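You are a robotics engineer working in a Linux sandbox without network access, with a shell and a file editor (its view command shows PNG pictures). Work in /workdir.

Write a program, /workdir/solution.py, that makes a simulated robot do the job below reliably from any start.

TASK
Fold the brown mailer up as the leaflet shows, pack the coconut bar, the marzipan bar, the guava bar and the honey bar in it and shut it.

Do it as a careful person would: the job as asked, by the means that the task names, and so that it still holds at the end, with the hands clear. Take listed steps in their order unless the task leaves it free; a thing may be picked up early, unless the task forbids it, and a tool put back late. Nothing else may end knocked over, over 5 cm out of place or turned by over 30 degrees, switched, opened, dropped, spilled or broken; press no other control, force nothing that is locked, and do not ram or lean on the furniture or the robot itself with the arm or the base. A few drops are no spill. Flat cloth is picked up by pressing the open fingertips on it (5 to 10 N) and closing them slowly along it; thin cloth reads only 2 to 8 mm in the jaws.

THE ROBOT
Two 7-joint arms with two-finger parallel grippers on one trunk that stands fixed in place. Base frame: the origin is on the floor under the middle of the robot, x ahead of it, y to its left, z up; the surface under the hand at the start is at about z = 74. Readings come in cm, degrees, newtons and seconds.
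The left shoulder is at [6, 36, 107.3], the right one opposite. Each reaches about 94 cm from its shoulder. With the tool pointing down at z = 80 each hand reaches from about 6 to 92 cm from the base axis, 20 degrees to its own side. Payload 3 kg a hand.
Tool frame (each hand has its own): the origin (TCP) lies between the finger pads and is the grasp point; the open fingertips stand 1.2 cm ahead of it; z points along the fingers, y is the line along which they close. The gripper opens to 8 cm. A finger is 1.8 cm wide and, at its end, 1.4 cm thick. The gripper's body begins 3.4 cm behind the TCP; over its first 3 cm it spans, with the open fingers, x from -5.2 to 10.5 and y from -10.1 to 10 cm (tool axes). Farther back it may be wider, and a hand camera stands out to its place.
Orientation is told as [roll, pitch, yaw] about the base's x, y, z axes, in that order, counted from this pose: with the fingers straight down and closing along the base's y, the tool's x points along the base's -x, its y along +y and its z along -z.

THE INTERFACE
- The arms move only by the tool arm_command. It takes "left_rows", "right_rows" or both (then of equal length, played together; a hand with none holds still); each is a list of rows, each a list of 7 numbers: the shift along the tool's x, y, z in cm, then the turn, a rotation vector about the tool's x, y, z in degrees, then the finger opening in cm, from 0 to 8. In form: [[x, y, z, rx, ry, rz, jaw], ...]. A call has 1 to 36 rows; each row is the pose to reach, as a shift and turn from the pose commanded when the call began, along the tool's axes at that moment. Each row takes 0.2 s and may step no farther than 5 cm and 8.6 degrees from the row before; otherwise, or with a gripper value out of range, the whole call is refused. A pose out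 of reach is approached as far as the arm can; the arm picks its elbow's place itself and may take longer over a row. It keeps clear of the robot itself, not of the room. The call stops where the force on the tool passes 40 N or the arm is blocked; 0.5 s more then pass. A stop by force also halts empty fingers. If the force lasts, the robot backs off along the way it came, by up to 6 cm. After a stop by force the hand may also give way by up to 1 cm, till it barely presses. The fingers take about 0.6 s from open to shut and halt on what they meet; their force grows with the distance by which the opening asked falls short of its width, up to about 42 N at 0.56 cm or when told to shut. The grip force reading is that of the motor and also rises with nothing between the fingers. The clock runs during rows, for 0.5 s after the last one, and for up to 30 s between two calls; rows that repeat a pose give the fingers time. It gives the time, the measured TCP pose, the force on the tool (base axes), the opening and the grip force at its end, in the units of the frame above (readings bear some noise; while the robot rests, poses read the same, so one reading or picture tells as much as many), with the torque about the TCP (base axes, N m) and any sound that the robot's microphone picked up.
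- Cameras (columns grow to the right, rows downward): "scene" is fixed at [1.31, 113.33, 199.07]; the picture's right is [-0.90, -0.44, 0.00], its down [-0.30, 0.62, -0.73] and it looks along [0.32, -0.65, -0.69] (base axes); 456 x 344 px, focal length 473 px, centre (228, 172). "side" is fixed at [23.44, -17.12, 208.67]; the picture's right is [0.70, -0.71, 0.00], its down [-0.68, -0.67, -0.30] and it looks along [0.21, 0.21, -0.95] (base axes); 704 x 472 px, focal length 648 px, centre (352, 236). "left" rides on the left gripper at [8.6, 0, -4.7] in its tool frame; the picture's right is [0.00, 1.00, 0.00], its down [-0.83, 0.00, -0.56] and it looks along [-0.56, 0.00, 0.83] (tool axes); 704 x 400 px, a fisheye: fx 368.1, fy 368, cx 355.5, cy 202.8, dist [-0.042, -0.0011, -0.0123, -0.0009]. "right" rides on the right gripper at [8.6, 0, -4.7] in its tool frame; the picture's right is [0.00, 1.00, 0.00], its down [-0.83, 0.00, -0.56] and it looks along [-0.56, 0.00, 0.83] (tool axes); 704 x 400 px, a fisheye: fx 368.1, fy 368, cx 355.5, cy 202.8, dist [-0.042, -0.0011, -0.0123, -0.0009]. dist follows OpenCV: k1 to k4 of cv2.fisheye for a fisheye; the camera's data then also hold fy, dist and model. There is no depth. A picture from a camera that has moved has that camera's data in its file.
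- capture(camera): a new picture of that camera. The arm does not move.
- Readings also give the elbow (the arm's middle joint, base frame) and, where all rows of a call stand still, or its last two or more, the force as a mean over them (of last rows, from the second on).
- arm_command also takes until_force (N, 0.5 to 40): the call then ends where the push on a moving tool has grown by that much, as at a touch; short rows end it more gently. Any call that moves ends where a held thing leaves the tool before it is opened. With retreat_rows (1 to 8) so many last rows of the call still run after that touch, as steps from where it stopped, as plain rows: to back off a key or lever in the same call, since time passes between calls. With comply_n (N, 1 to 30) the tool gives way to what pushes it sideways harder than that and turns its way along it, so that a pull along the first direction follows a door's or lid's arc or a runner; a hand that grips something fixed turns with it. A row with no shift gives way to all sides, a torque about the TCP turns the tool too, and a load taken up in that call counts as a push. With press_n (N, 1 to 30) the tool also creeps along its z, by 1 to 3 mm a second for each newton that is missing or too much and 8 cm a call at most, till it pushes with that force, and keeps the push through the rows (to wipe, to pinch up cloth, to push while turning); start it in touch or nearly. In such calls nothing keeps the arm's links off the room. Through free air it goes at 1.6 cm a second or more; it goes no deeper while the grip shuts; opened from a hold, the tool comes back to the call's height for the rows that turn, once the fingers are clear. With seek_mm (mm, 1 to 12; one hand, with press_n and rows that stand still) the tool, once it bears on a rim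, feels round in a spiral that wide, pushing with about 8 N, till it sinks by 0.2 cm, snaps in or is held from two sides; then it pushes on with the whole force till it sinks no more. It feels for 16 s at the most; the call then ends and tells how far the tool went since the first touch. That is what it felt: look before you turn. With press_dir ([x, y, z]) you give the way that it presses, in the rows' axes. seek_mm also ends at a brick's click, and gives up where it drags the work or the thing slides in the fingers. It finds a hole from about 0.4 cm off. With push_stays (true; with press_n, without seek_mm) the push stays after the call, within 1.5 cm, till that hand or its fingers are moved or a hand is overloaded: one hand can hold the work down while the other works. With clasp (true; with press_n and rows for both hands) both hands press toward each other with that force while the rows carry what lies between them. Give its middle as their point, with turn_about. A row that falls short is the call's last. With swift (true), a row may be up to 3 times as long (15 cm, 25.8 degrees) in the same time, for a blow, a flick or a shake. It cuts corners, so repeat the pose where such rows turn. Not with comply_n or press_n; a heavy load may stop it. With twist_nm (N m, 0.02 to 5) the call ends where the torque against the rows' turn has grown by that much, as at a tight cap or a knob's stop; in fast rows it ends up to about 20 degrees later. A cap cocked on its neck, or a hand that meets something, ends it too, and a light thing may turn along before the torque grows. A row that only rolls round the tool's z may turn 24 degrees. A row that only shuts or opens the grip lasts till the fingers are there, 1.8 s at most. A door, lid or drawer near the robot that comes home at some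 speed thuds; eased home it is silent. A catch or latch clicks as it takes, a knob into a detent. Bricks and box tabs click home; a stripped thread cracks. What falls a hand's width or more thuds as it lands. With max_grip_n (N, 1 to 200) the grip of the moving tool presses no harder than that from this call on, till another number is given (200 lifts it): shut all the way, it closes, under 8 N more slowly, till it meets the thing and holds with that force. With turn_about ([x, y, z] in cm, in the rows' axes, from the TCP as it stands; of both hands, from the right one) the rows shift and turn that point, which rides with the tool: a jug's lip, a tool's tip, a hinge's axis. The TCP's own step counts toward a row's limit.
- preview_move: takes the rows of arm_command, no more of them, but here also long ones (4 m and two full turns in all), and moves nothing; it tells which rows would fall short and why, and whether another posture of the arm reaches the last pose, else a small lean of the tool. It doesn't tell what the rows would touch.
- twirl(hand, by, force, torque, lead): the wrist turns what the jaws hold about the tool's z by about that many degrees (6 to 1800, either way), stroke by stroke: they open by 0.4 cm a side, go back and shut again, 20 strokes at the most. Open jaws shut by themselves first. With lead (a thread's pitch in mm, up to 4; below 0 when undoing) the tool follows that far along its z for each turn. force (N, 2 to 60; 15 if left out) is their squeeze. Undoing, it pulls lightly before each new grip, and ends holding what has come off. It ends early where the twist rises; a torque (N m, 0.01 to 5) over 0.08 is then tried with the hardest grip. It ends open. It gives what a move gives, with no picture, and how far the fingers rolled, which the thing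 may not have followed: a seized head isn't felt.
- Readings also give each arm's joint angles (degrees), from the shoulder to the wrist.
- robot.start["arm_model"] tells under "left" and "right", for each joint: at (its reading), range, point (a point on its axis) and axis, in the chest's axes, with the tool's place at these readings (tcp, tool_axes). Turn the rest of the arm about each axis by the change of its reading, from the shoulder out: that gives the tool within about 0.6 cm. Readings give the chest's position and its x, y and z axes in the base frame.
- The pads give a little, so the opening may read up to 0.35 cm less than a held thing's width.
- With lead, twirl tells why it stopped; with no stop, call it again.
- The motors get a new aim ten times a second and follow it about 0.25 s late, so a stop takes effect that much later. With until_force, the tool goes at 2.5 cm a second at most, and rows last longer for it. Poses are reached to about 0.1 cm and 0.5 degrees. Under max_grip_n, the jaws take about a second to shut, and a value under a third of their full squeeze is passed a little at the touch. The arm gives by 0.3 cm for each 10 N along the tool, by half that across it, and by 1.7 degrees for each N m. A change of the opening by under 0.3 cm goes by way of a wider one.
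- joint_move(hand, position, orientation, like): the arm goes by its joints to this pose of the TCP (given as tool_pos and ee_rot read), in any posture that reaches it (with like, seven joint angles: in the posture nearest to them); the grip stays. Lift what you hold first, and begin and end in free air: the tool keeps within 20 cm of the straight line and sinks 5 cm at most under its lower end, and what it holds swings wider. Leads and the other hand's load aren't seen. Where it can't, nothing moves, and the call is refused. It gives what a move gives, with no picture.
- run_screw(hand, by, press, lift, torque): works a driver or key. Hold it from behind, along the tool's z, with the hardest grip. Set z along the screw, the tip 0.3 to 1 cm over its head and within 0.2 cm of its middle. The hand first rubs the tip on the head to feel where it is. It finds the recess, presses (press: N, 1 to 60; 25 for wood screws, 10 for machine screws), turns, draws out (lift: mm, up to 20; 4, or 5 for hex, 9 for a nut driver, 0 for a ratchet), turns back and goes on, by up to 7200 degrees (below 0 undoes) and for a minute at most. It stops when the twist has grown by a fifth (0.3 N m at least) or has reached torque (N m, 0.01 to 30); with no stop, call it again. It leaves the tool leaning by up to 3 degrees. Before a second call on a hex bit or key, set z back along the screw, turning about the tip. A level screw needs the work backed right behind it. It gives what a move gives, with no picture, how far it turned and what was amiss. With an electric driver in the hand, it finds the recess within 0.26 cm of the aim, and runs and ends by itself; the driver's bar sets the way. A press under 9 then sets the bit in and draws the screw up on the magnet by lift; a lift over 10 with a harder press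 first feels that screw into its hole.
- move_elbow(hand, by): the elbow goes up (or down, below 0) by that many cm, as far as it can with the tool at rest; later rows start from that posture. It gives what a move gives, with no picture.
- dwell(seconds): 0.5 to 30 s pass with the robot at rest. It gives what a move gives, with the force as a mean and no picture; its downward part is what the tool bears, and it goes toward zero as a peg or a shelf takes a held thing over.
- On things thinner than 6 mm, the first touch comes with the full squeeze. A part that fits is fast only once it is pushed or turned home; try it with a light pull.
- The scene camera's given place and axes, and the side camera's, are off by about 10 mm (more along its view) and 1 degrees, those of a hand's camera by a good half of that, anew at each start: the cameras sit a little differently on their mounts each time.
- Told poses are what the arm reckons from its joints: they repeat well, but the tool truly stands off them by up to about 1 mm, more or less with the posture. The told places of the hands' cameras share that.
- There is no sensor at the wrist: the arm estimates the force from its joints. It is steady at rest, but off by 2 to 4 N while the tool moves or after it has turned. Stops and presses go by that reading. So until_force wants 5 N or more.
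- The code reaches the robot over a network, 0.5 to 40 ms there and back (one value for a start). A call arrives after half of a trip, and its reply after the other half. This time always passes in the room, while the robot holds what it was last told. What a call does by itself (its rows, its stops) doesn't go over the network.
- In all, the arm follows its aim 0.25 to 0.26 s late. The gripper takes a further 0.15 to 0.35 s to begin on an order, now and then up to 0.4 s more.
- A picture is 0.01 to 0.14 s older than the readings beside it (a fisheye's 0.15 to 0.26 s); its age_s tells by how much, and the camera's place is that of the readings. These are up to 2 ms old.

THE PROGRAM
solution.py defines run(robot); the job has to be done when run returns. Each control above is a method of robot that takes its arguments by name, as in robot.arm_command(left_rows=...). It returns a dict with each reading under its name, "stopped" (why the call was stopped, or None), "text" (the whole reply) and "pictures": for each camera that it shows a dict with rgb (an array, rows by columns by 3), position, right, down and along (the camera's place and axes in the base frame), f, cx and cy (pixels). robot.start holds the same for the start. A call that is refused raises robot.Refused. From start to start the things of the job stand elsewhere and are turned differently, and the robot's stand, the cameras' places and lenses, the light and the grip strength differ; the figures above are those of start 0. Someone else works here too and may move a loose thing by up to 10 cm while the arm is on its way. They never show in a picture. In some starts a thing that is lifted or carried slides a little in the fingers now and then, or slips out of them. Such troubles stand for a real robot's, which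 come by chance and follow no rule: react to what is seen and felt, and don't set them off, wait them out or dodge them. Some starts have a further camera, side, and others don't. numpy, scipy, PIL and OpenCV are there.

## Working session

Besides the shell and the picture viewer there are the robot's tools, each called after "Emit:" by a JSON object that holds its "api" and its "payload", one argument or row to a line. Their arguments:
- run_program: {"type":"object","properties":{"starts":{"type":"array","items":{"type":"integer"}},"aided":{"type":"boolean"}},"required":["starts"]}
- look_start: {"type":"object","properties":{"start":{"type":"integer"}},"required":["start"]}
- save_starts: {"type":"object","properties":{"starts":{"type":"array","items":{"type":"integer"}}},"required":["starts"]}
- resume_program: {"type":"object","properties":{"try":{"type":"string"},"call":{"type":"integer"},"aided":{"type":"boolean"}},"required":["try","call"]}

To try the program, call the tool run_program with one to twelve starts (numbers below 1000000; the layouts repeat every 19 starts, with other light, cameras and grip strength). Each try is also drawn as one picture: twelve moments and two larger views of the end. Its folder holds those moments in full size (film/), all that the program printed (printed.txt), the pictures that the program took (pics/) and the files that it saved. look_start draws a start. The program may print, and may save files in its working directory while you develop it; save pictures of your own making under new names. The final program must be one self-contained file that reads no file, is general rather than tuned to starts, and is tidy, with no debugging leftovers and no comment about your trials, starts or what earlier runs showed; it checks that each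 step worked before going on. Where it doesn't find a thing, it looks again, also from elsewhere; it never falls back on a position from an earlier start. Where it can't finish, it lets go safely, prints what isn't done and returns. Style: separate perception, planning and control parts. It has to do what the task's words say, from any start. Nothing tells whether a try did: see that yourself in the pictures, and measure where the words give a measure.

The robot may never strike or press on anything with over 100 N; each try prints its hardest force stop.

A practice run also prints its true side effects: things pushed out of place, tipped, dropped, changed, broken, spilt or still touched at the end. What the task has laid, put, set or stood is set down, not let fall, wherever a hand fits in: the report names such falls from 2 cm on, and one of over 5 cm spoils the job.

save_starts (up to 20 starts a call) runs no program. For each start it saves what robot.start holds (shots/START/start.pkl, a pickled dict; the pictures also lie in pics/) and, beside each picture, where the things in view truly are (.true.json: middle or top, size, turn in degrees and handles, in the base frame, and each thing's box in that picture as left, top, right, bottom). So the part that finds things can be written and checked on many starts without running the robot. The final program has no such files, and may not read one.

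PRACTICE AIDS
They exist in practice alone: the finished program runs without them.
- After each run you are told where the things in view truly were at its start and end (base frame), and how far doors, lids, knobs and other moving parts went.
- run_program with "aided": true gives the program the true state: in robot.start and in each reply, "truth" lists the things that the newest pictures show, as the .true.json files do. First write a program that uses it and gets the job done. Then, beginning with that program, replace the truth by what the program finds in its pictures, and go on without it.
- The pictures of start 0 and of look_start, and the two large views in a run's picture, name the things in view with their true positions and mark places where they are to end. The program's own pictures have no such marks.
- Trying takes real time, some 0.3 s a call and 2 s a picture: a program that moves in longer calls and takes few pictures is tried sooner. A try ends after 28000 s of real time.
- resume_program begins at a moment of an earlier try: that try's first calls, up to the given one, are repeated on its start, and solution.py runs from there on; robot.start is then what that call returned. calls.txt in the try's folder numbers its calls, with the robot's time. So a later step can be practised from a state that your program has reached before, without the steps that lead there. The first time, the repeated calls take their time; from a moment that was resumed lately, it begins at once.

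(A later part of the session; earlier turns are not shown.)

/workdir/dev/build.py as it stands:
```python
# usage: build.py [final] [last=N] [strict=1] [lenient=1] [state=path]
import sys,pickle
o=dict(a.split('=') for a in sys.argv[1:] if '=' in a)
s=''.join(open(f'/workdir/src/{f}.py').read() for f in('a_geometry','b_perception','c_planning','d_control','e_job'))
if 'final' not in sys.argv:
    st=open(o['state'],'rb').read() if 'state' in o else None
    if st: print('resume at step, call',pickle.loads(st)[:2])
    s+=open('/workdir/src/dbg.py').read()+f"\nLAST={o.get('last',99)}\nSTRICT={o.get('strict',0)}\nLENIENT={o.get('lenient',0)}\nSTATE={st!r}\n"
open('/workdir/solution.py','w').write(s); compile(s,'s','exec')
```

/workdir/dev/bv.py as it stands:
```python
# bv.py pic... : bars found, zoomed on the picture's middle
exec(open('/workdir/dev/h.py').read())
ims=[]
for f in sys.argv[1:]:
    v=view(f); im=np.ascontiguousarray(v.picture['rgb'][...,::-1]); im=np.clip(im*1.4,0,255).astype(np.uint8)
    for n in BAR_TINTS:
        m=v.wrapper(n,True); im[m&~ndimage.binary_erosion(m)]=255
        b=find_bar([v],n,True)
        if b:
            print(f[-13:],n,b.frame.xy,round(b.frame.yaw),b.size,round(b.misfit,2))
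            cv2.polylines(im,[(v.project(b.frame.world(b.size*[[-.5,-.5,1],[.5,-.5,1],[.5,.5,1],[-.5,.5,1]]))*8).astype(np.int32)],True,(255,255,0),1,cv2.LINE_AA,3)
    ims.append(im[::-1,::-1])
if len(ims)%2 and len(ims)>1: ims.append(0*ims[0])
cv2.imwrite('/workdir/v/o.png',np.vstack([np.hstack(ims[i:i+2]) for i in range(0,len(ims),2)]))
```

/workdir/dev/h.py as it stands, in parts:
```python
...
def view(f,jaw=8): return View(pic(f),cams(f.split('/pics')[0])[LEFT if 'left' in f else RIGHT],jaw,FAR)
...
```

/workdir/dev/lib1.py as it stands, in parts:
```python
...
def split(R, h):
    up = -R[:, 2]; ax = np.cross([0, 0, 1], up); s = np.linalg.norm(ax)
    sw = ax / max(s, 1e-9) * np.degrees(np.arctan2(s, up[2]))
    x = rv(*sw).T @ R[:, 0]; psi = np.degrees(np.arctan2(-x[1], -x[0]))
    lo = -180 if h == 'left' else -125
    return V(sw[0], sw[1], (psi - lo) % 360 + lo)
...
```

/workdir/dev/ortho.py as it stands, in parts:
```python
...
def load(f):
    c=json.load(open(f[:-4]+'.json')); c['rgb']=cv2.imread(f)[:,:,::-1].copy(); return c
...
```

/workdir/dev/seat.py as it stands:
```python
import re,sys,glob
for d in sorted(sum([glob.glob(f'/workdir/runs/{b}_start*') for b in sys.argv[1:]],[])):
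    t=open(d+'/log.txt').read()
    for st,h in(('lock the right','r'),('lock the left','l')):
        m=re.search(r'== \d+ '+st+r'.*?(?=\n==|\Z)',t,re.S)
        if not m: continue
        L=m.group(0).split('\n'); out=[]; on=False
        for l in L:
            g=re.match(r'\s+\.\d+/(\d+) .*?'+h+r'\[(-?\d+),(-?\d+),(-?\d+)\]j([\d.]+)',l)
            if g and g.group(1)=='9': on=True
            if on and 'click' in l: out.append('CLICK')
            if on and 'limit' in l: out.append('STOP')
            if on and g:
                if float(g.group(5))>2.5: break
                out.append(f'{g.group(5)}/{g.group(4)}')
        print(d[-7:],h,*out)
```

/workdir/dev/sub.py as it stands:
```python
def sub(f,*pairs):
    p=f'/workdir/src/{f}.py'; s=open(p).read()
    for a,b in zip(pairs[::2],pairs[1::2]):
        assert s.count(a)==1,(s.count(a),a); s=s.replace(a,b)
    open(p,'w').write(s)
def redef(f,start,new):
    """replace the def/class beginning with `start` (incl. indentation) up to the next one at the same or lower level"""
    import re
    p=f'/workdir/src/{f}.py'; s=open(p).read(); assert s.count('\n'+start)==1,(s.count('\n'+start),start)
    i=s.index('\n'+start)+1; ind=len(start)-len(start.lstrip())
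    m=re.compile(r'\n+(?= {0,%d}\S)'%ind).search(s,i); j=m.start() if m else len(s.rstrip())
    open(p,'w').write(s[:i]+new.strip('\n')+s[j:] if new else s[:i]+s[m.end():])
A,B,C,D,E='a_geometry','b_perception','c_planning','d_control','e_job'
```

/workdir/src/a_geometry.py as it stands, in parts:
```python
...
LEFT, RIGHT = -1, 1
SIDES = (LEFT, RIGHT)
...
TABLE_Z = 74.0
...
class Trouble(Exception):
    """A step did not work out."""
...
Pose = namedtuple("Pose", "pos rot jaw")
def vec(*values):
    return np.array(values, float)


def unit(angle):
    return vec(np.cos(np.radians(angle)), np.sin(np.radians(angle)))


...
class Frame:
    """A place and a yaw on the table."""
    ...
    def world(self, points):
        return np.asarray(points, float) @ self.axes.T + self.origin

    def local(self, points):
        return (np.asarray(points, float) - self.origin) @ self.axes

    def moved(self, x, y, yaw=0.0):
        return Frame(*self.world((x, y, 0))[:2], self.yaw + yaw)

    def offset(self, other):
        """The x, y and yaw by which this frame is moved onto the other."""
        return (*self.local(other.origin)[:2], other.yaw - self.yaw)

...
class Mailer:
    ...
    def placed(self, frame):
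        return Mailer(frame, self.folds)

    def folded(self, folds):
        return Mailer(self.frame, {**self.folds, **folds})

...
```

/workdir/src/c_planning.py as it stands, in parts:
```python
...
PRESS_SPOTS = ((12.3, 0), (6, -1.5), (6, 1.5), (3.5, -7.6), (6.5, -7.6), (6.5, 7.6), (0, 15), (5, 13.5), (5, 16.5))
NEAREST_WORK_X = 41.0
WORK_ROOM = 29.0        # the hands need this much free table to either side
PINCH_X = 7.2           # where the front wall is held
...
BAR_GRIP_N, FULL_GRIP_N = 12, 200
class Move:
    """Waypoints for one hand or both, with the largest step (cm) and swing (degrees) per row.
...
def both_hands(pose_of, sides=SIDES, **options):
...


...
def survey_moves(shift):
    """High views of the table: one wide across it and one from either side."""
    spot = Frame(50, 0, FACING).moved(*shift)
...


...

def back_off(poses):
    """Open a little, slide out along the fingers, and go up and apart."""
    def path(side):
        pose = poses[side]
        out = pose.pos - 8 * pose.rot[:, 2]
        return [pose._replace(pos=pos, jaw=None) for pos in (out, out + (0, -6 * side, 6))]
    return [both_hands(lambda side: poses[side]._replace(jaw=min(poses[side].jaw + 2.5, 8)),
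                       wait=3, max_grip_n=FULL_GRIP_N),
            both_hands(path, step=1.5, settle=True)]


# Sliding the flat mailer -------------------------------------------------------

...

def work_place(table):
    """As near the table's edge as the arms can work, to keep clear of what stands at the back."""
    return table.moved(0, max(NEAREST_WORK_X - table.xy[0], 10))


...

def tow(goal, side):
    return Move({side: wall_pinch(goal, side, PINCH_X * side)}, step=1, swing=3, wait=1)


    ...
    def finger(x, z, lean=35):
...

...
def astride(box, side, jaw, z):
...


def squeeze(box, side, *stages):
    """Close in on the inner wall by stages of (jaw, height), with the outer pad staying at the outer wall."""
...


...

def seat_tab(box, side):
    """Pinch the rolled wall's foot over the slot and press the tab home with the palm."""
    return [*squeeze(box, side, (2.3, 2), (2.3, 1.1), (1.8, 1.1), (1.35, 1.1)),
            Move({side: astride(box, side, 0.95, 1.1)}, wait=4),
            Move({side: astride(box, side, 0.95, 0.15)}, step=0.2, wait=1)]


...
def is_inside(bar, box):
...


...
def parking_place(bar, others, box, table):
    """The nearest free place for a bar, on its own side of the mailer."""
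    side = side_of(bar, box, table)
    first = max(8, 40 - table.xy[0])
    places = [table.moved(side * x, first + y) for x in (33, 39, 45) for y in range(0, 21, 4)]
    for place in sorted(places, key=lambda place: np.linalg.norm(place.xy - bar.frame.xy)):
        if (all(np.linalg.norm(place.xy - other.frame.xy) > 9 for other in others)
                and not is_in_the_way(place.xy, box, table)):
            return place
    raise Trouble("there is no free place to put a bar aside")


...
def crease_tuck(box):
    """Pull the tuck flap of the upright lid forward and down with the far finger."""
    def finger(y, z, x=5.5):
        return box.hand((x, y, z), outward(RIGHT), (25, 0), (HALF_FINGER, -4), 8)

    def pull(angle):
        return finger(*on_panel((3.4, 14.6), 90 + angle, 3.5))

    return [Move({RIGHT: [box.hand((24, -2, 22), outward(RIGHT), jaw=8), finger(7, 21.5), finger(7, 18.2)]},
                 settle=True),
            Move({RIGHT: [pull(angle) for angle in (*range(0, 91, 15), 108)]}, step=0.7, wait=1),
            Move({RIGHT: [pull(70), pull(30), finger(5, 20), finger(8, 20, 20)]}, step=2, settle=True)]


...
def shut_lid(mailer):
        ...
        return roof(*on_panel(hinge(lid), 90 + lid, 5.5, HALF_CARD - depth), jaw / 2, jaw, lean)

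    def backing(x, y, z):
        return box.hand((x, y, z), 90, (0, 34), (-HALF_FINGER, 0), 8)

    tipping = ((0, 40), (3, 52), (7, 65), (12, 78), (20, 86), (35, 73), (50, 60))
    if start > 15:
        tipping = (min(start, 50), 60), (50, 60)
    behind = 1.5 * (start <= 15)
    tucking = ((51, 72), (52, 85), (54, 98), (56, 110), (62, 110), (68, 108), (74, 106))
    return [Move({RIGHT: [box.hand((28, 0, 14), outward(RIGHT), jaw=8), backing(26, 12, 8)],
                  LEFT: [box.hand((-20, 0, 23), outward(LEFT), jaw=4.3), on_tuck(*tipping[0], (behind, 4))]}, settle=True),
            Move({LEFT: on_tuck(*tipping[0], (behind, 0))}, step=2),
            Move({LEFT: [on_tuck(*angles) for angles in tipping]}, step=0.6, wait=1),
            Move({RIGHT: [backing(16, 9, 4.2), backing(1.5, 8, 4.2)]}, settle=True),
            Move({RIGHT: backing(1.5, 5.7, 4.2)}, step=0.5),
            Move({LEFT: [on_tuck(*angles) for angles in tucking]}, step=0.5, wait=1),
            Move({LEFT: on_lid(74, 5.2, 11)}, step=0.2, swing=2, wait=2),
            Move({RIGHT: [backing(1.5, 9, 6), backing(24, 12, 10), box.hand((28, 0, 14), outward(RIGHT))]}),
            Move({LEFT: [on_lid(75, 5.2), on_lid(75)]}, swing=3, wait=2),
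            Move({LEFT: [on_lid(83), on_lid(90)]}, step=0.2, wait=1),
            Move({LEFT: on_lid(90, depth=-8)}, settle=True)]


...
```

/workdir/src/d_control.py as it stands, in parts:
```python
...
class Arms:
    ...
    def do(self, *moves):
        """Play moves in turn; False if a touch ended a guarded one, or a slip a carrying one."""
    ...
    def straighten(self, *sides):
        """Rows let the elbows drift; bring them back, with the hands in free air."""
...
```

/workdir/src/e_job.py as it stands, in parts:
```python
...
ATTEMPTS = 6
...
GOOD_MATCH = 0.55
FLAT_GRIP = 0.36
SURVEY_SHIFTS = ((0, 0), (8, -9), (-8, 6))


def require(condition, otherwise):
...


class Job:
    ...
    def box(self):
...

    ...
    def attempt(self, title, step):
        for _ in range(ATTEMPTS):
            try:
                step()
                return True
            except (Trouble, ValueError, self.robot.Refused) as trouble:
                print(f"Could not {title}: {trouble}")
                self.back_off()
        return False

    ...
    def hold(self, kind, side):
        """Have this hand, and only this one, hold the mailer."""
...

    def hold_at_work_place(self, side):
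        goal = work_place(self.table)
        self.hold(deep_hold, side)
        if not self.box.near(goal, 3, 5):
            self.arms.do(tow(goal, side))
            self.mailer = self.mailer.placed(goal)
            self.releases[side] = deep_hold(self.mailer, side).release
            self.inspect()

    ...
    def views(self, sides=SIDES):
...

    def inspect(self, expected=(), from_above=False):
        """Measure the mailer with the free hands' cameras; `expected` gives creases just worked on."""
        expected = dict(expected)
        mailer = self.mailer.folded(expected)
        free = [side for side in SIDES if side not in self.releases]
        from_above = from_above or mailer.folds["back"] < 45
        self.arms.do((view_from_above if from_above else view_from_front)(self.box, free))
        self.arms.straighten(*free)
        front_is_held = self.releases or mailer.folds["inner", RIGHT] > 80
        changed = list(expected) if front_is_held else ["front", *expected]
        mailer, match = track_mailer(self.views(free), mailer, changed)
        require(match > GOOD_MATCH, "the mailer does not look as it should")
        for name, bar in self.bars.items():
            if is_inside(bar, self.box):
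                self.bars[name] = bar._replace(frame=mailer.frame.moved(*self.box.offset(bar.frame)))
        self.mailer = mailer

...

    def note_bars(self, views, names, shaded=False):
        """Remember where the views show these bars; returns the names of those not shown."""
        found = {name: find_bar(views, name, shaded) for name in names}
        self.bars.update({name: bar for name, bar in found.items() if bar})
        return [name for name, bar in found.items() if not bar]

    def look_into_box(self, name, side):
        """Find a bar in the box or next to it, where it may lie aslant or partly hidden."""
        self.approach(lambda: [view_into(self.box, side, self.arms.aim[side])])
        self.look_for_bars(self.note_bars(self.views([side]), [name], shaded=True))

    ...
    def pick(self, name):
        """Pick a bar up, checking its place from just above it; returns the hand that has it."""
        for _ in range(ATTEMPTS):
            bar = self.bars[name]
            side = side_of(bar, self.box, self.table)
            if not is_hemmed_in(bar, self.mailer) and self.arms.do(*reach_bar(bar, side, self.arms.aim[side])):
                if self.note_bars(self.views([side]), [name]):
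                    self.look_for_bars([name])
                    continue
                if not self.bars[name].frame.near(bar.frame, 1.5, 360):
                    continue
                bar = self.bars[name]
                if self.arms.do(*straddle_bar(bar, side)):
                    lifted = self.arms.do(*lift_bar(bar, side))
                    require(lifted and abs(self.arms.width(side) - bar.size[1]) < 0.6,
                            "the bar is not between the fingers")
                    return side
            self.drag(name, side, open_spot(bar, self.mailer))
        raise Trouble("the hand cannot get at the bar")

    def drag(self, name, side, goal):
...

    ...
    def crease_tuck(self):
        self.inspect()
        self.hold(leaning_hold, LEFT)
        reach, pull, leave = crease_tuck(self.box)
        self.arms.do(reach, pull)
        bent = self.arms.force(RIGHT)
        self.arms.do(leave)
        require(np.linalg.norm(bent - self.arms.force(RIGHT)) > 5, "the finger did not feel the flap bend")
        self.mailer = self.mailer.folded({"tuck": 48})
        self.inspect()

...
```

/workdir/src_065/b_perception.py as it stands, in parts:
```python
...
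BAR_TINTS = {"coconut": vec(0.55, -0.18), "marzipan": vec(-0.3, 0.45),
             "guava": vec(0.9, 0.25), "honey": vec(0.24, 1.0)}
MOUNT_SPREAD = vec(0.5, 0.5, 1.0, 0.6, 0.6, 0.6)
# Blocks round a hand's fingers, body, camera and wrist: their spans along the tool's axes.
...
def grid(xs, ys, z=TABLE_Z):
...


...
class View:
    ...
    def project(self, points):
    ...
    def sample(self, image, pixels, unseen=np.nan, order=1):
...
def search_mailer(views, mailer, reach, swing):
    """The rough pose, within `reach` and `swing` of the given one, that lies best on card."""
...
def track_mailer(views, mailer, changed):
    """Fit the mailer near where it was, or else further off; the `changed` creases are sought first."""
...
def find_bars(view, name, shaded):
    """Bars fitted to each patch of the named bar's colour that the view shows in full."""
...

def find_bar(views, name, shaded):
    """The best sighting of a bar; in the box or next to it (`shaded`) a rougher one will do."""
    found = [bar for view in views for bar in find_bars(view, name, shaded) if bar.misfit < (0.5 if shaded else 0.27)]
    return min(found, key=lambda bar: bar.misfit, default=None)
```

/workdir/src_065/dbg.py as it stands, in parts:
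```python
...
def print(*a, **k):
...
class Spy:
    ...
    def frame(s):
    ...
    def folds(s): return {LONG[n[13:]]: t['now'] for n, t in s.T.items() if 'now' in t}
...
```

View /workdir/v/o.png

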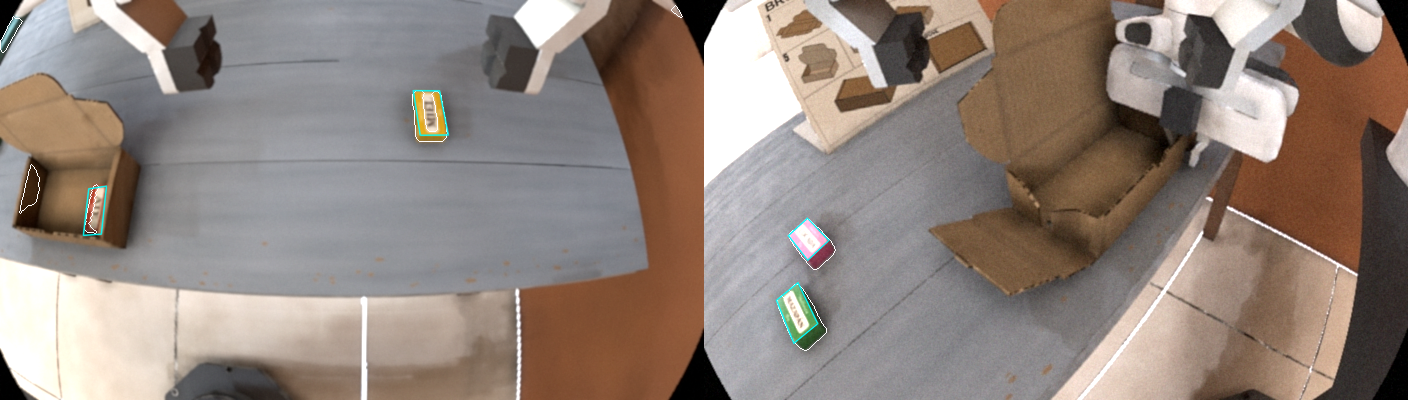

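```bash
cd /workdir && grep -E "^  bars|^== 1[1-5]|Could|slipped|!!" runs/066_start95/log.txt | sed -n '/== 11/,/== 15/p' | cut -c1-150; grep -h "  look" runs/06[456]_*/log.txt | python3 -c "
import sys,re
print([m for m in (re.search(r'look (\d+).*moved \[(.*?)\]',l).groups() for l in sys.stdin) if max(abs(float(x)) for x in m[1].split(',')[:2])>3 and int(m[0])>130])"
cat > dev/bt.py <<'EOF'
# bar finder check: survey pictures (truth = start places) and pack-phase pictures (truth = place before or after packing)
exec(open('/workdir/dev/h.py').read())
import re,collections,multiprocessing
def truth(i):
    T={}
    for f in glob.glob(f'/workdir/shots/{i}/**/*.true.json',recursive=True):
        d=json.load(open(f))
        for t in d if isinstance(d,list) else d.get('things',d):
            if t['name'].endswith(' bar'): T[t['name'][:-4]]=vec(*t['centre'][:2])
    return T
def one(R):
    T=truth(int(R.split('start')[1])%19); c=collections.Counter(); bad=[]
    P=sorted(f for f in glob.glob(R+'/pics/*.png') if re.search('left|right',f))
    for f in P[2:8]:
        v=view(f)
        for n in BAR_TINTS:
            b=find_bar([v],n,False)
            if b:
                ok=np.linalg.norm(b.frame.xy-T[n])<2; c['survey',n,bool(ok)]+=1
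                if not ok: bad.append((f[14:],n,b.frame.xy.round().tolist()))
    if os.path.exists(R+'/state15.pkl'):
        d=pickle.load(open(R+'/state15.pkl','rb'))[2]; box=Frame(*d['box']); d0=pickle.load(open(R+'/state11.pkl','rb'))[2]
        for f in P[8:]:
            p=json.load(open(f[:-4]+'.json')); x,y,z=box.local(p['position'])
            if abs(abs(x)-9)<1.5 and abs(y+8.1)<1.5 and abs(z-20.9)<1.5:
                v=view(f)
                for n in BAR_TINTS:
                    b=find_bar([v],n,True)
                    if b:
                        ok=min(np.linalg.norm(b.frame.xy-e['bars'][n][0][:2]) for e in(d,d0))<1.2; c['box',n,bool(ok)]+=1
                        if not ok: bad.append((f[14:],n,box.local(b.frame.origin)[:2].round().tolist(),round(float(b.misfit),2)))
    return c,bad
with multiprocessing.Pool() as p: res=p.map(one,sorted(sum([glob.glob(f'/workdir/runs/{b}_*') for b in sys.argv[1:]],[])))
C=sum((c for c,_ in res),collections.Counter())
for k in('survey','box'): print(k,*[f'{n}:{C[k,n,True]}/{C[k,n,False]}' for n in BAR_TINTS])
for _,b in res:
    for x in b[:2]: print(*x)
EOF
nproc; time python3 dev/bt.py 064 065 066
```

```text
== 11 pack the coconut bar call 233 t=461
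  bars c[-5.5,-0.8,1.1,0.1] seen [-5.5,-0.8,0.7]
== 12 pack the marzipan bar call 254 t=499
  bars c[-5.5,-0.8,1.1,0.1] m[-1.8,-0.9,1.1,1.1] seen [-1.9,-0.9,0.5]
== 13 pack the guava bar call 272 t=531
  bars c[-5.5,-0.9,1.1,0.6] m[-1.8,-0.9,1.1,0.6] g[7.3,-0.9,1.1,-0.4] seen [-5.5,-0.7,0.7]
== 14 pack the honey bar call 305 t=586
  bars c[-5.5,-0.8,1.1,0.5] m[-1.9,-0.9,1.1,0.5] g[7.3,-0.9,1.1,0.5] h[4.3,-1.0,1.9,0.5] seen [3.1,-0.4,2.4]
== 15 fold the tuck flap call 336 t=636
[('429', '9.8,10.3,-40.9'), ('434', '10.0,10.0,-41.7'), ('138', '-4.8,3.0,-12.8')]
2
survey coconut:83/2 marzipan:79/0 guava:62/0 honey:45/0
box coconut:119/2 marzipan:113/5 guava:63/13 honey:47/16
064_start58/pics/305_right.png guava [29.0, 10.0] 0.08
064_start60/pics/267_left.png honey [33.0, 17.0] 0.29
064_start60/pics/288_left.png honey [33.0, 17.0] 0.29
065_start81/pics/006_left.png coconut [53.0, -35.0]
065_start84/pics/284_left.png marzipan [-29.0, -3.0] 0.13
065_start84/pics/344_right.png guava [36.0, 8.0] 0.1
065_start86/pics/003_right.png coconut [47.0, -21.0]
065_start87/pics/303_left.png honey [-5.0, -1.0] 0.41
065_start87/pics/344_left.png guava [-5.0, -1.0] 0.44
066_start85/pics/341_left.png honey [30.0, 15.0] 0.49
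066_start85/pics/343_left.png honey [30.0, 16.0] 0.5
066_start87/pics/277_left.png honey [30.0, 15.0] 0.38
066_start87/pics/279_left.png honey [30.0, 15.0] 0.38
066_start89/pics/335_left.png guava [-6.0, -1.0] 0.16
066_start91/pics/326_left.png guava [32.0, 18.0] 0.45
066_start91/pics/328_left.png guava [32.0, 18.0] 0.43
066_start95/pics/348_right.png marzipan [-3.0, -1.0] 0.08
066_start95/pics/348_right.png guava [-7.0, -0.0] 0.08
real	0m53.365s
user	1m28.053s
sys	0m4.329s
```

```bash
cd /workdir && cat > dev/bt2.py <<'EOF'
s=open('/workdir/dev/bt.py').read(); exec(s[:s.index('def one')])
def feat(v,b):
    def at(xs,ys):
        px=v.project(b.frame.world(grid(xs,ys,1).reshape(-1,3)*b.size*(.5,.5,1)+(0,0,.15)))
        return np.column_stack([v.sample(im,px,order=0) for im in (v.tint[...,0],v.tint[...,1],v.picture['rgb'][...,1])])
    w=at(np.linspace(-.8,.8,15),[-.8,-.72,.72,.8]); l=at(np.linspace(-.6,.6,15),np.linspace(-.45,.45,7)); l=l[l[:,2]>=np.nanpercentile(l[:,2],65)]
    return np.r_[np.nanmedian(w,axis=0)[:2],np.nanmedian(l,axis=0)]
def one(R):
    T=truth(int(R.split('start')[1])%19); out=[]
    P=sorted(f for f in glob.glob(R+'/pics/*.png') if re.search('left|right',f))
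    for f in P[2:8]:
        v=view(f)
        for n in BAR_TINTS:
            for b in find_bars(v,n,False)[:3]:
                if b.misfit<.27: out.append((0,n,([m for m in T if np.linalg.norm(b.frame.xy-T[m])<2]+['none'])[0],feat(v,b)))
    L=[l for l in open(R+'/log.txt') if l.startswith('  bars')]
    if os.path.exists(R+'/state15.pkl') and '95' not in R:
        box=Frame(*pickle.load(open(R+'/state15.pkl','rb'))[2]['box']); T={n:box.moved(*map(float,re.search(n[0]+r'\[(.*?),(.*?),',L[-1]).groups())).xy for n in BAR_TINTS}
        for f in P[8:]:
            p=json.load(open(f[:-4]+'.json')); x,y,z=box.local(p['position'])
            if abs(abs(x)-9)<1.5 and abs(y+8.1)<1.5 and abs(z-20.9)<1.5:
                v=view(f)
                for n in BAR_TINTS:
                    for b in find_bars(v,n,True):
                        if b.misfit<.5 and is_inside(b,box): out.append((1,n,([m for m in T if np.linalg.norm(b.frame.xy-T[m])<1.2]+['none'])[0],feat(v,b)))
    return out
with multiprocessing.Pool() as p: res=sum(p.map(one,sorted(sum([glob.glob(f'/workdir/runs/{b}_*') for b in sys.argv[1:]],[]))),[])
im=np.full((400,1000,3),255,np.uint8); col=dict(coconut=(255,0,255),marzipan=(0,160,0),guava=(0,0,255),honey=(0,170,230),none=(0,0,0))
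for k in(0,1):
    o=np.array([170+500*k,300]); cv2.line(im,(o[0]-150,300),(o[0]+300,300),(99,)*3); cv2.line(im,(o[0],0),(o[0],400),(99,)*3); cv2.circle(im,tuple(o),150,(200,)*3)
    for sh,n,t,f in res:
        q=f[:2]-k*f[2:4]
        if np.isfinite(q).all(): cv2.drawMarker(im,tuple((o+q*(150,-150)).astype(int)),col[t],cv2.MARKER_SQUARE if n!=t else (cv2.MARKER_TILTED_CROSS if sh else cv2.MARKER_CROSS),9 if n!=t else 5)
cv2.imwrite('/workdir/v/o.png',im)
EOF
python3 -W ignore dev/bt2.py 064 065 066
```

```text
(no output)
```

View /workdir/v/o.png

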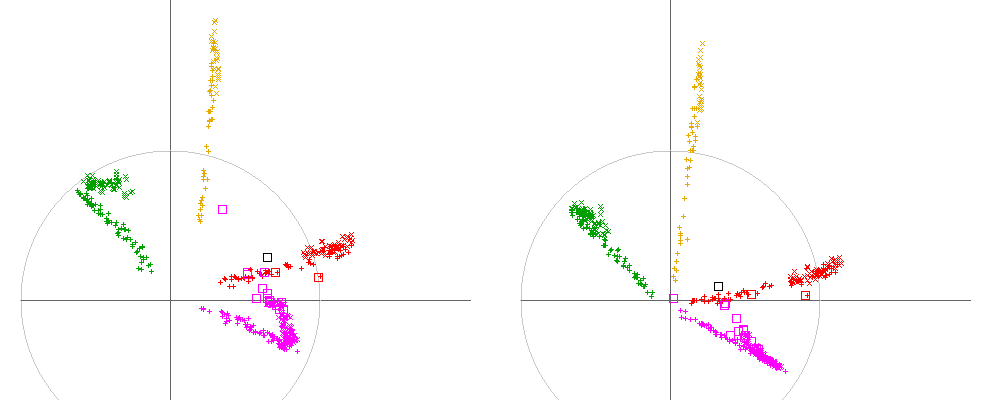

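```bash
cd /workdir && python3 - <<'EOF'
exec(open('dev/sub.py').read())
sub(B,'MOUNT_SPREAD =','BAR_HUES = {"coconut": -27, "marzipan": 135, "guava": 11, "honey": 82}\nMOUNT_SPREAD =')
redef(B,'def find_bar(','''
def wrapper_contrast(view, bar):
    """The tint of a bar's top against its white label, if that is up; this cancels light thrown by card."""
    def colours(length, across):
        spots = grid(np.linspace(-length, length, 15), across, 1).reshape(-1, 3) * bar.size
        pixels = view.project(bar.frame.world(spots))
        layers = view.tint[..., 0], view.tint[..., 1], view.picture["rgb"][..., 1]
        return np.column_stack([view.sample(layer, pixels, 0, 0) for layer in layers])

    wrapper = np.median(colours(0.4, [-0.4, -0.36, 0.36, 0.4])[:, :2], axis=0)
    middle = colours(0.3, np.linspace(-0.22, 0.22, 7))
    label = np.median(middle[middle[:, 2] >= np.percentile(middle[:, 2], 65), :2], axis=0)
    return wrapper - label if np.linalg.norm(wrapper - label) > 0.2 else wrapper


def find_bar(views, name, box=None):
    """The best sighting of a bar. With `box` it is sought in or next to that, where a rough outline will do."""
    found = []
    for view in views:
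        for bar in find_bars(view, name, shaded=bool(box)):
            contrast = wrapper_contrast(view, bar)
            hue = max(BAR_HUES, key=lambda other: contrast @ unit(BAR_HUES[other]))
            near = not box or bar.frame.near(box, 20, 360)
            if hue == name and near and bar.misfit < (0.5 if box and np.linalg.norm(contrast) > 0.5 else 0.27):
                found.append(bar)
    return min(found, key=lambda bar: bar.misfit, default=None)
''')
sub(C,'NEAREST_WORK_X = 41.0\n','''FLAT_X, BOX_X = 41, 46  # the least distance from the robot for work on the flat mailer and on the box
''','for x in (33, 39, 45)','for x in (33, 39, 45, 51)',
'finger(7, 21.5), finger(7, 18.2)','finger(9, 21.5), finger(9, 18.2)',
'behind = 1.5 *','behind = 2.2 *','backing(26, 12, 8)','backing(26, 9, 8)','backing(24, 12, 10)','backing(24, 9.5, 10)')
redef(C,'def work_place','''
def work_place(table, mailer):
    """As near the table's edge as the arms can work, to keep clear of what stands at the back."""
    nearest = FLAT_X if mailer.folds["back"] < 45 else BOX_X
    return table.moved(0, max(nearest - table.xy[0], 9))
''')
redef(C,'def tow(','''
def tow(box, goal, side, pose):
    """Take the mailer to `goal` with the hand that holds it, now at `pose`."""
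    there = Pose(goal.world(box.local(pose.pos)), goal.axes @ box.axes.T @ pose.rot, 0)
    return Move({side: there}, step=1, swing=3, wait=1)
''')
redef(C,'def back_off','''
def back_off(poses):
    """Open a little; hands that are down at the work slide out along their fingers, and go up and apart."""
    def path(side):
        pose = poses[side]
        out = pose.pos - 8 * pose.rot[:, 2]
        return [pose._replace(pos=pos, jaw=None) for pos in (out, out + (0, -6 * side, 6))]
    return [both_hands(lambda side: poses[side]._replace(jaw=min(poses[side].jaw + 2.5, 8)),
                       wait=3, max_grip_n=FULL_GRIP_N),
            *[Move({side: path(side)}, step=1.5, settle=True)
              for side in sorted(SIDES, key=lambda side: -poses[side].pos[2]) if poses[side].pos[2] < TABLE_Z + 21]]
''')
redef(E,'    def hold_at_work_place','''
    def hold_at_work_place(self, side, kind=deep_hold):
        goal = work_place(self.table, self.mailer)
        self.hold(kind, side)
        if not self.box.near(goal, 2, 5):
            self.arms.do(tow(self.box, goal, side, self.arms.aim[side]))
            self.update(self.mailer.placed(goal))
            self.releases[side] = kind(self.mailer, side).release
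            self.inspect()
''')
redef(E,'    def inspect(','''
    def update(self, mailer):
        """Take the mailer's new place and shape over; the bars in it have gone along."""
        for name, bar in self.bars.items():
            if is_inside(bar, self.box):
                self.bars[name] = bar._replace(frame=mailer.frame.moved(*self.box.offset(bar.frame)))
        self.mailer = mailer

    def inspect(self, expected=(), from_above=False):
        """Measure the mailer with the free hands' cameras; `expected` gives creases just worked on."""
        expected = dict(expected)
        guess = self.mailer.folded(expected)
        free = [side for side in SIDES if side not in self.releases]
        view = view_from_above if from_above or guess.folds["back"] < 45 else view_from_front
        front_is_held = self.releases or guess.folds["inner", RIGHT] > 80
        changed = list(expected) if front_is_held else ["front", *expected]
        for far_view in [None] if self.releases else [None, *survey_moves((0, 0))]:
            if far_view:
                self.arms.do(far_view)
                guess = search_mailer(self.views(), guess.placed(Frame(50, 0, self.box.yaw)), (20, 30), 60)
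            self.arms.do(view(guess.frame, free))
            self.arms.straighten(*free)
            mailer, match = track_mailer(self.views(free), guess, changed)
            if match > GOOD_MATCH:
                return self.update(mailer)
        raise Trouble("the mailer does not look as it should")
''')
sub(E,'def note_bars(self, views, names, shaded=False):','def note_bars(self, views, names, box=None):','find_bar(views, name, shaded)','find_bar(views, name, box)',
'[name], shaded=True))','[name], self.box))',
'''            self.drag(name, side, open_spot''','''            require(not is_inside(bar, self.box), "the bar lies on the mailer's base")
            self.drag(name, side, open_spot''',
'        self.hold(leaning_hold, LEFT)\n','        self.hold_at_work_place(LEFT, leaning_hold)\n')
EOF
sed -i 's/find_bar(\[v\],n,False)/find_bar([v],n)/; s/find_bar(\[v\],n,True)/find_bar([v],n,box)/' dev/bt.py; sed -i 's/b=find_bar(\[v\],n,True)/b=find_bar([v],n,Frame(47,0,-90)) or find_bar([v],n)/' dev/bv.py; python3 dev/build.py; python3 dev/bt.py 064 065 066
sed -i "s/g.group(1)=='9'/g.group(1)=='8'/" dev/seat.py;  python3 dev/seat.py 066 | awk '{print $1,$2,NF,$3,$8,$9,$10}' | paste - -
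```

```text
survey coconut:83/0 marzipan:79/0 guava:62/0 honey:45/0
box coconut:119/2 marzipan:91/4 guava:59/7 honey:29/6
065_start87/pics/303_left.png honey [-5.0, -1.0] 0.41
065_start87/pics/373_right.png honey [14.0, -2.0] 0.07
066_start87/pics/321_right.png honey [-12.0, -0.0] 0.48
066_start95/pics/348_right.png marzipan [-3.0, -1.0] 0.08
066_start95/pics/348_right.png guava [6.0, -0.0] 0.11
start85 r 10 1.79/-1 CLICK 0.93/-1 0.99/14	start85 l 16 1.79/2 1.06/5 1.06/22 2.32/1
start87 r 10 1.76/-1 0.97/1 CLICK 1.01/16	start87 l 16 1.72/-3 1.05/-4 1.05/17 2.30/-5
start88 r 10 1.76/-2 1.38/-3 1.23/-4 0.95/14	start88 l 10 1.73/0 CLICK 0.94/-1 1.01/17
start89 r 16 1.79/2 1.06/2 1.09/22 2.37/0	start89 l 4 1.79/0   
start90 r 10 1.74/0 CLICK 2.34/-1 0.99/12	start90 l 10 1.72/3 CLICK 0.99/2 0.99/15
start91 r 10 1.69/-1 CLICK 0.94/-1 1.12/19	start91 l 3 1.73/1   
start92 r 10 1.83/3 1.10/7 1.12/26 2.20/0	start92 l 10 1.78/0 1.34/1 0.95/0 1.08/15
start93 r 22 1.81/2 1.06/2 1.08/19 2.30/-1	start93 l 16 1.87/2 1.66/10 1.66/32 2.21/1
start94 r 10 1.81/0 1.36/-3 1.01/-2 0.98/12	start94 l 10 1.83/-1 CLICK 0.96/2 0.99/13
start95 r 22 1.80/-1 1.22/9 1.16/21 2.29/1	start95 l 16 1.83/0 1.19/11 1.13/25 2.35/1
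```

```bash
cd /workdir && sed -i "s/>2.5: break/>2.8: break/" dev/seat.py; python3 dev/seat.py 066 | grep -E "start(93|95|89|92)" | cut -c6-; awk '/^== 10 /,/^== 11/' runs/066_start93/log.txt | tail -20 | cut -c5-110; awk '/^== 9 /,/^== 10/' runs/066_start95/log.txt | tail -24 | cut -c5-110
```

```text
89 r 1.79/2 2.30/2 2.37/8 1.95/5 1.47/3 1.06/2 1.09/22 2.37/0 2.40/4 1.82/2 1.34/0 0.93/0 CLICK 1.02/18
89 l 1.79/0 2.18/-1
92 r 1.83/3 2.33/2 2.42/10 2.07/12 1.61/11 1.10/7 1.12/26 2.20/0 2.66/2 1.85/2 1.45/1 1.03/2 1.06/26 2.33/0 2.33/4 1.87/3 1.32/1 0.99/1 CLICK 1.01/20
92 l 1.78/0 2.33/1 2.31/2 1.83/1 CLICK 1.34/1 0.95/0 1.08/15
93 r 1.81/2 2.20/1 2.42/9 2.00/8 1.70/7 1.06/2 1.08/19 2.30/-1 2.30/0 1.80/-1 1.40/0 1.06/0 1.07/19 2.32/0 2.32/2 1.81/0 1.31/0 0.94/1 CLICK 1.06/15
93 l 1.87/2 2.33/2 2.40/10 2.18/11 1.94/9 1.66/10 1.66/32 2.21/1 2.33/1 1.90/4 1.46/1 0.96/1 CLICK 1.00/16
95 r 1.80/-1 2.20/2 2.41/6 2.09/8 1.57/9 1.22/9 1.16/21 2.29/1 2.29/1 1.80/1 1.39/1 1.04/1 1.10/21 2.38/0 2.26/0 1.77/0 1.33/-1 0.96/-1 CLICK 1.01/15
95 l 1.83/0 2.29/1 2.38/8 2.09/9 1.57/10 1.19/11 1.13/25 2.35/1 2.35/1 1.86/1 1.39/0 0.99/1 CLICK 1.04/18
.299/7 l[0,2,4]j1.96 r[2,1,0]j0.28 [-0.1,0.0,-0.1]  li=60 lbe=89
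.300/8 l[3,3,2]j1.87 r[-1,1,0]j0.28 [-0.2,0.0,-0.1] z0.1 li=65 lt=95
.301/0 l[-1,2,2]j2.33 r[3,1,0]j0.28 [-0.1,0.0,-0.1] z0.1 li=58 lt=97
.302/1 l[-1,2,10]j2.40 r[2,0,1]j0.28 [-0.1,0.0,-0.1]  
.303/2 l[1,2,11]j2.18 r[1,1,-1]j0.28 [-0.1,0.0,-0.1]  li=66 lt=94
.304/3 l[3,2,9]j1.94 r[-1,1,-2]j0.28 [-0.1,0.0,-0.1]  li=78 lt=85
.305/4 l[3,0,10]j1.66 r[-2,2,-2]j0.28 [-0.1,0.0,-0.1]  li=91 lt=77
.306/5 l[-3,-4,32]j1.66 r[-2,2,-2]j0.28 [-0.1,0.0,-0.1]  
.307/0 l[-2,1,1]j2.21 r[4,3,0]j0.28 [0.0,0.0,-0.1] z0.1 li=78 lt=81
.308/1 l[-1,3,1]j2.33 r[1,1,1]j0.28 [-0.1,0.0,-0.1] z0.1 li=80
 309 ['stopped in row 3 (left hand): the held thing left the tool']
.310/2 l[-4,2,4]j1.90 r[5,1,-2]j0.28 [0.0,0.0,-0.6] z0.1 li=108 lt=70
.311/3 l[-3,4,1]j1.46 r[4,1,1]j0.28 [-0.1,-0.1,-0.6] z0.1 li=101 lt=72
 312 ['stopped in row 4 (left hand): the held thing left the tool']
.313/4 l[-3,2,1]j0.96 r[2,1,0]j0.28 [0.0,-0.1,-0.1] z0.1 li=105 lt=75
 314 ['heard: click']
.314/5 l[-4,-2,16]j1.00 r[1,2,1]j0.28 [0.0,-0.1,-0.6]  li=90 lt=90
.315/0 l[-1,2,4]j3.00 r[1,1,1]j0.28 [0.0,-0.1,-0.6]  
.316/1 l[0,3,2]j3.00 r[-1,0,2]j0.28 [0.0,-0.1,-0.6] z0.1 B=86
1 pack the coconut bar call 316 t=591
.180/7 l[-2,-3,10]j0.00 r[-3,3,-1]j1.97 [-0.1,0.2,-0.5]  ri=62
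.181/8 l[-2,-2,11]j0.00 r[-3,3,-1]j1.80 [0.1,0.1,-0.5] z0.1 ri=70 rt=92 lfe=90
.182/0 l[-2,-1,11]j0.00 r[3,0,2]j2.20 [0.1,0.2,-0.5]  lbe=85 ri=64 rt=95
.183/1 l[-3,-1,12]j0.00 r[-1,1,6]j2.41 [0.1,0.2,0.0]  ri=62 rt=97
.184/2 l[-2,0,12]j0.00 r[-1,1,8]j2.09 [0.1,0.2,-0.5]  ri=75 rt=88
.185/3 l[-1,-1,12]j0.00 r[-1,2,9]j1.57 [0.1,0.2,-0.5]  ri=96 rt=74
.186/4 l[-2,-1,10]j0.00 r[1,1,9]j1.22 [0.1,0.2,-0.5]  ri=105 rt=70
.187/5 l[-2,0,11]j0.00 r[4,1,21]j1.16 [0.1,0.2,-0.5]  
.188/0 l[-3,0,12]j0.00 r[2,3,1]j2.29 [0.1,0.2,-0.5] z0.1 
.189/1 l[-1,-1,10]j0.00 r[1,3,1]j2.29 [0.1,0.2,-0.5] z0.1 
.190/2 l[-2,-1,11]j0.00 r[2,2,1]j1.80 [0.1,0.2,-0.5] z0.1 
.191/3 l[-1,-1,11]j0.00 r[0,2,1]j1.39 [0.1,0.2,-0.5]  
.192/4 l[-1,-1,11]j0.00 r[2,3,1]j1.04 [0.1,0.2,0.0]  ri=108 lfe=88
.193/5 l[-2,-1,10]j0.00 r[5,0,21]j1.10 [0.1,0.2,0.0]  
.194/0 l[-2,-1,11]j0.00 r[2,3,0]j2.38 [0.1,0.2,-0.5] z0.1 ri=87 rt=72
.195/1 l[-2,-1,11]j0.00 r[0,4,0]j2.26 [0.0,0.2,0.0] z0.2 lbe=88 ri=93 lfe=91
.196/2 l[-2,-1,11]j0.00 r[0,3,0]j1.77 [0.0,0.2,0.0] z0.1 ri=96 rt=75
.197/3 l[-2,0,11]j0.00 r[1,3,-1]j1.33 [-0.1,0.2,0.0]  ri=106 rt=71
.198/4 l[-2,0,10]j0.00 r[2,3,-1]j0.96 [0.0,0.2,0.0] z0.1 ri=105 rt=75 lfe=90
 199 ['heard: click']
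.199/5 l[-2,1,10]j0.00 r[4,0,15]j1.01 [0.0,0.2,0.0]  ri=89 rt=90
.200/0 l[-3,0,10]j0.00 r[2,2,3]j3.02 [0.0,0.2,0.0]  
.201/1 l[-3,0,11]j0.00 r[2,2,0]j3.02 [0.0,0.2,0.0]  
0 lock the left wall call 201 t=399
```

```bash
cd /workdir && python3 - <<'EOF'
exec(open('dev/sub.py').read())
redef(C,'def seat_tab','''
def seat_tab(box, side, pinch):
    """Pinch the rolled wall's foot to a width that brings it over the slot, and press it home with the palm."""
    return [*squeeze(box, side, (2.3, 2), (2.3, 1.1), (1.8, 1.1), (1.35, 1.1)),
            Move({side: astride(box, side, 1, 1.15)._replace(jaw=pinch)}, wait=4),
            Move({side: astride(box, side, 1, 1.15)}, wait=3),
            Move({side: astride(box, side, 1, 0.15)}, step=0.2, wait=1)]
''')
sub(E,'''            for _ in range(ATTEMPTS):
                self.arms.do(*seat_tab(self.box, side))''','''            for pinch in TAB_PINCHES:
                self.arms.do(*seat_tab(self.box, side, pinch))''','FLAT_GRIP = 0.36\n','FLAT_GRIP = 0.36\nTAB_PINCHES = (0.69, 0.69, 0.95, 0.4, 0.85, 0.69)\n')
EOF
python3 dev/build.py
cat > dev/s.sh <<'EOF'
python3 /workdir/dev/sum.py $1 | grep -v "changed by as much\|:bars" | sed -E 's/ out of reach, approached as far as the arm can: row [0-9]+//; s/ \(the readings.*//; s/ [rl](fe|be|o|t|i)=(8[5-9]|9[0-4])//g' | cut -c1-135 | awk '{k=$0; gsub(/[0-9.,-]+/,"",k); if(/^####/){delete s} if(s[k]++<2) print}'
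EOF
```

```text
(no output)
```

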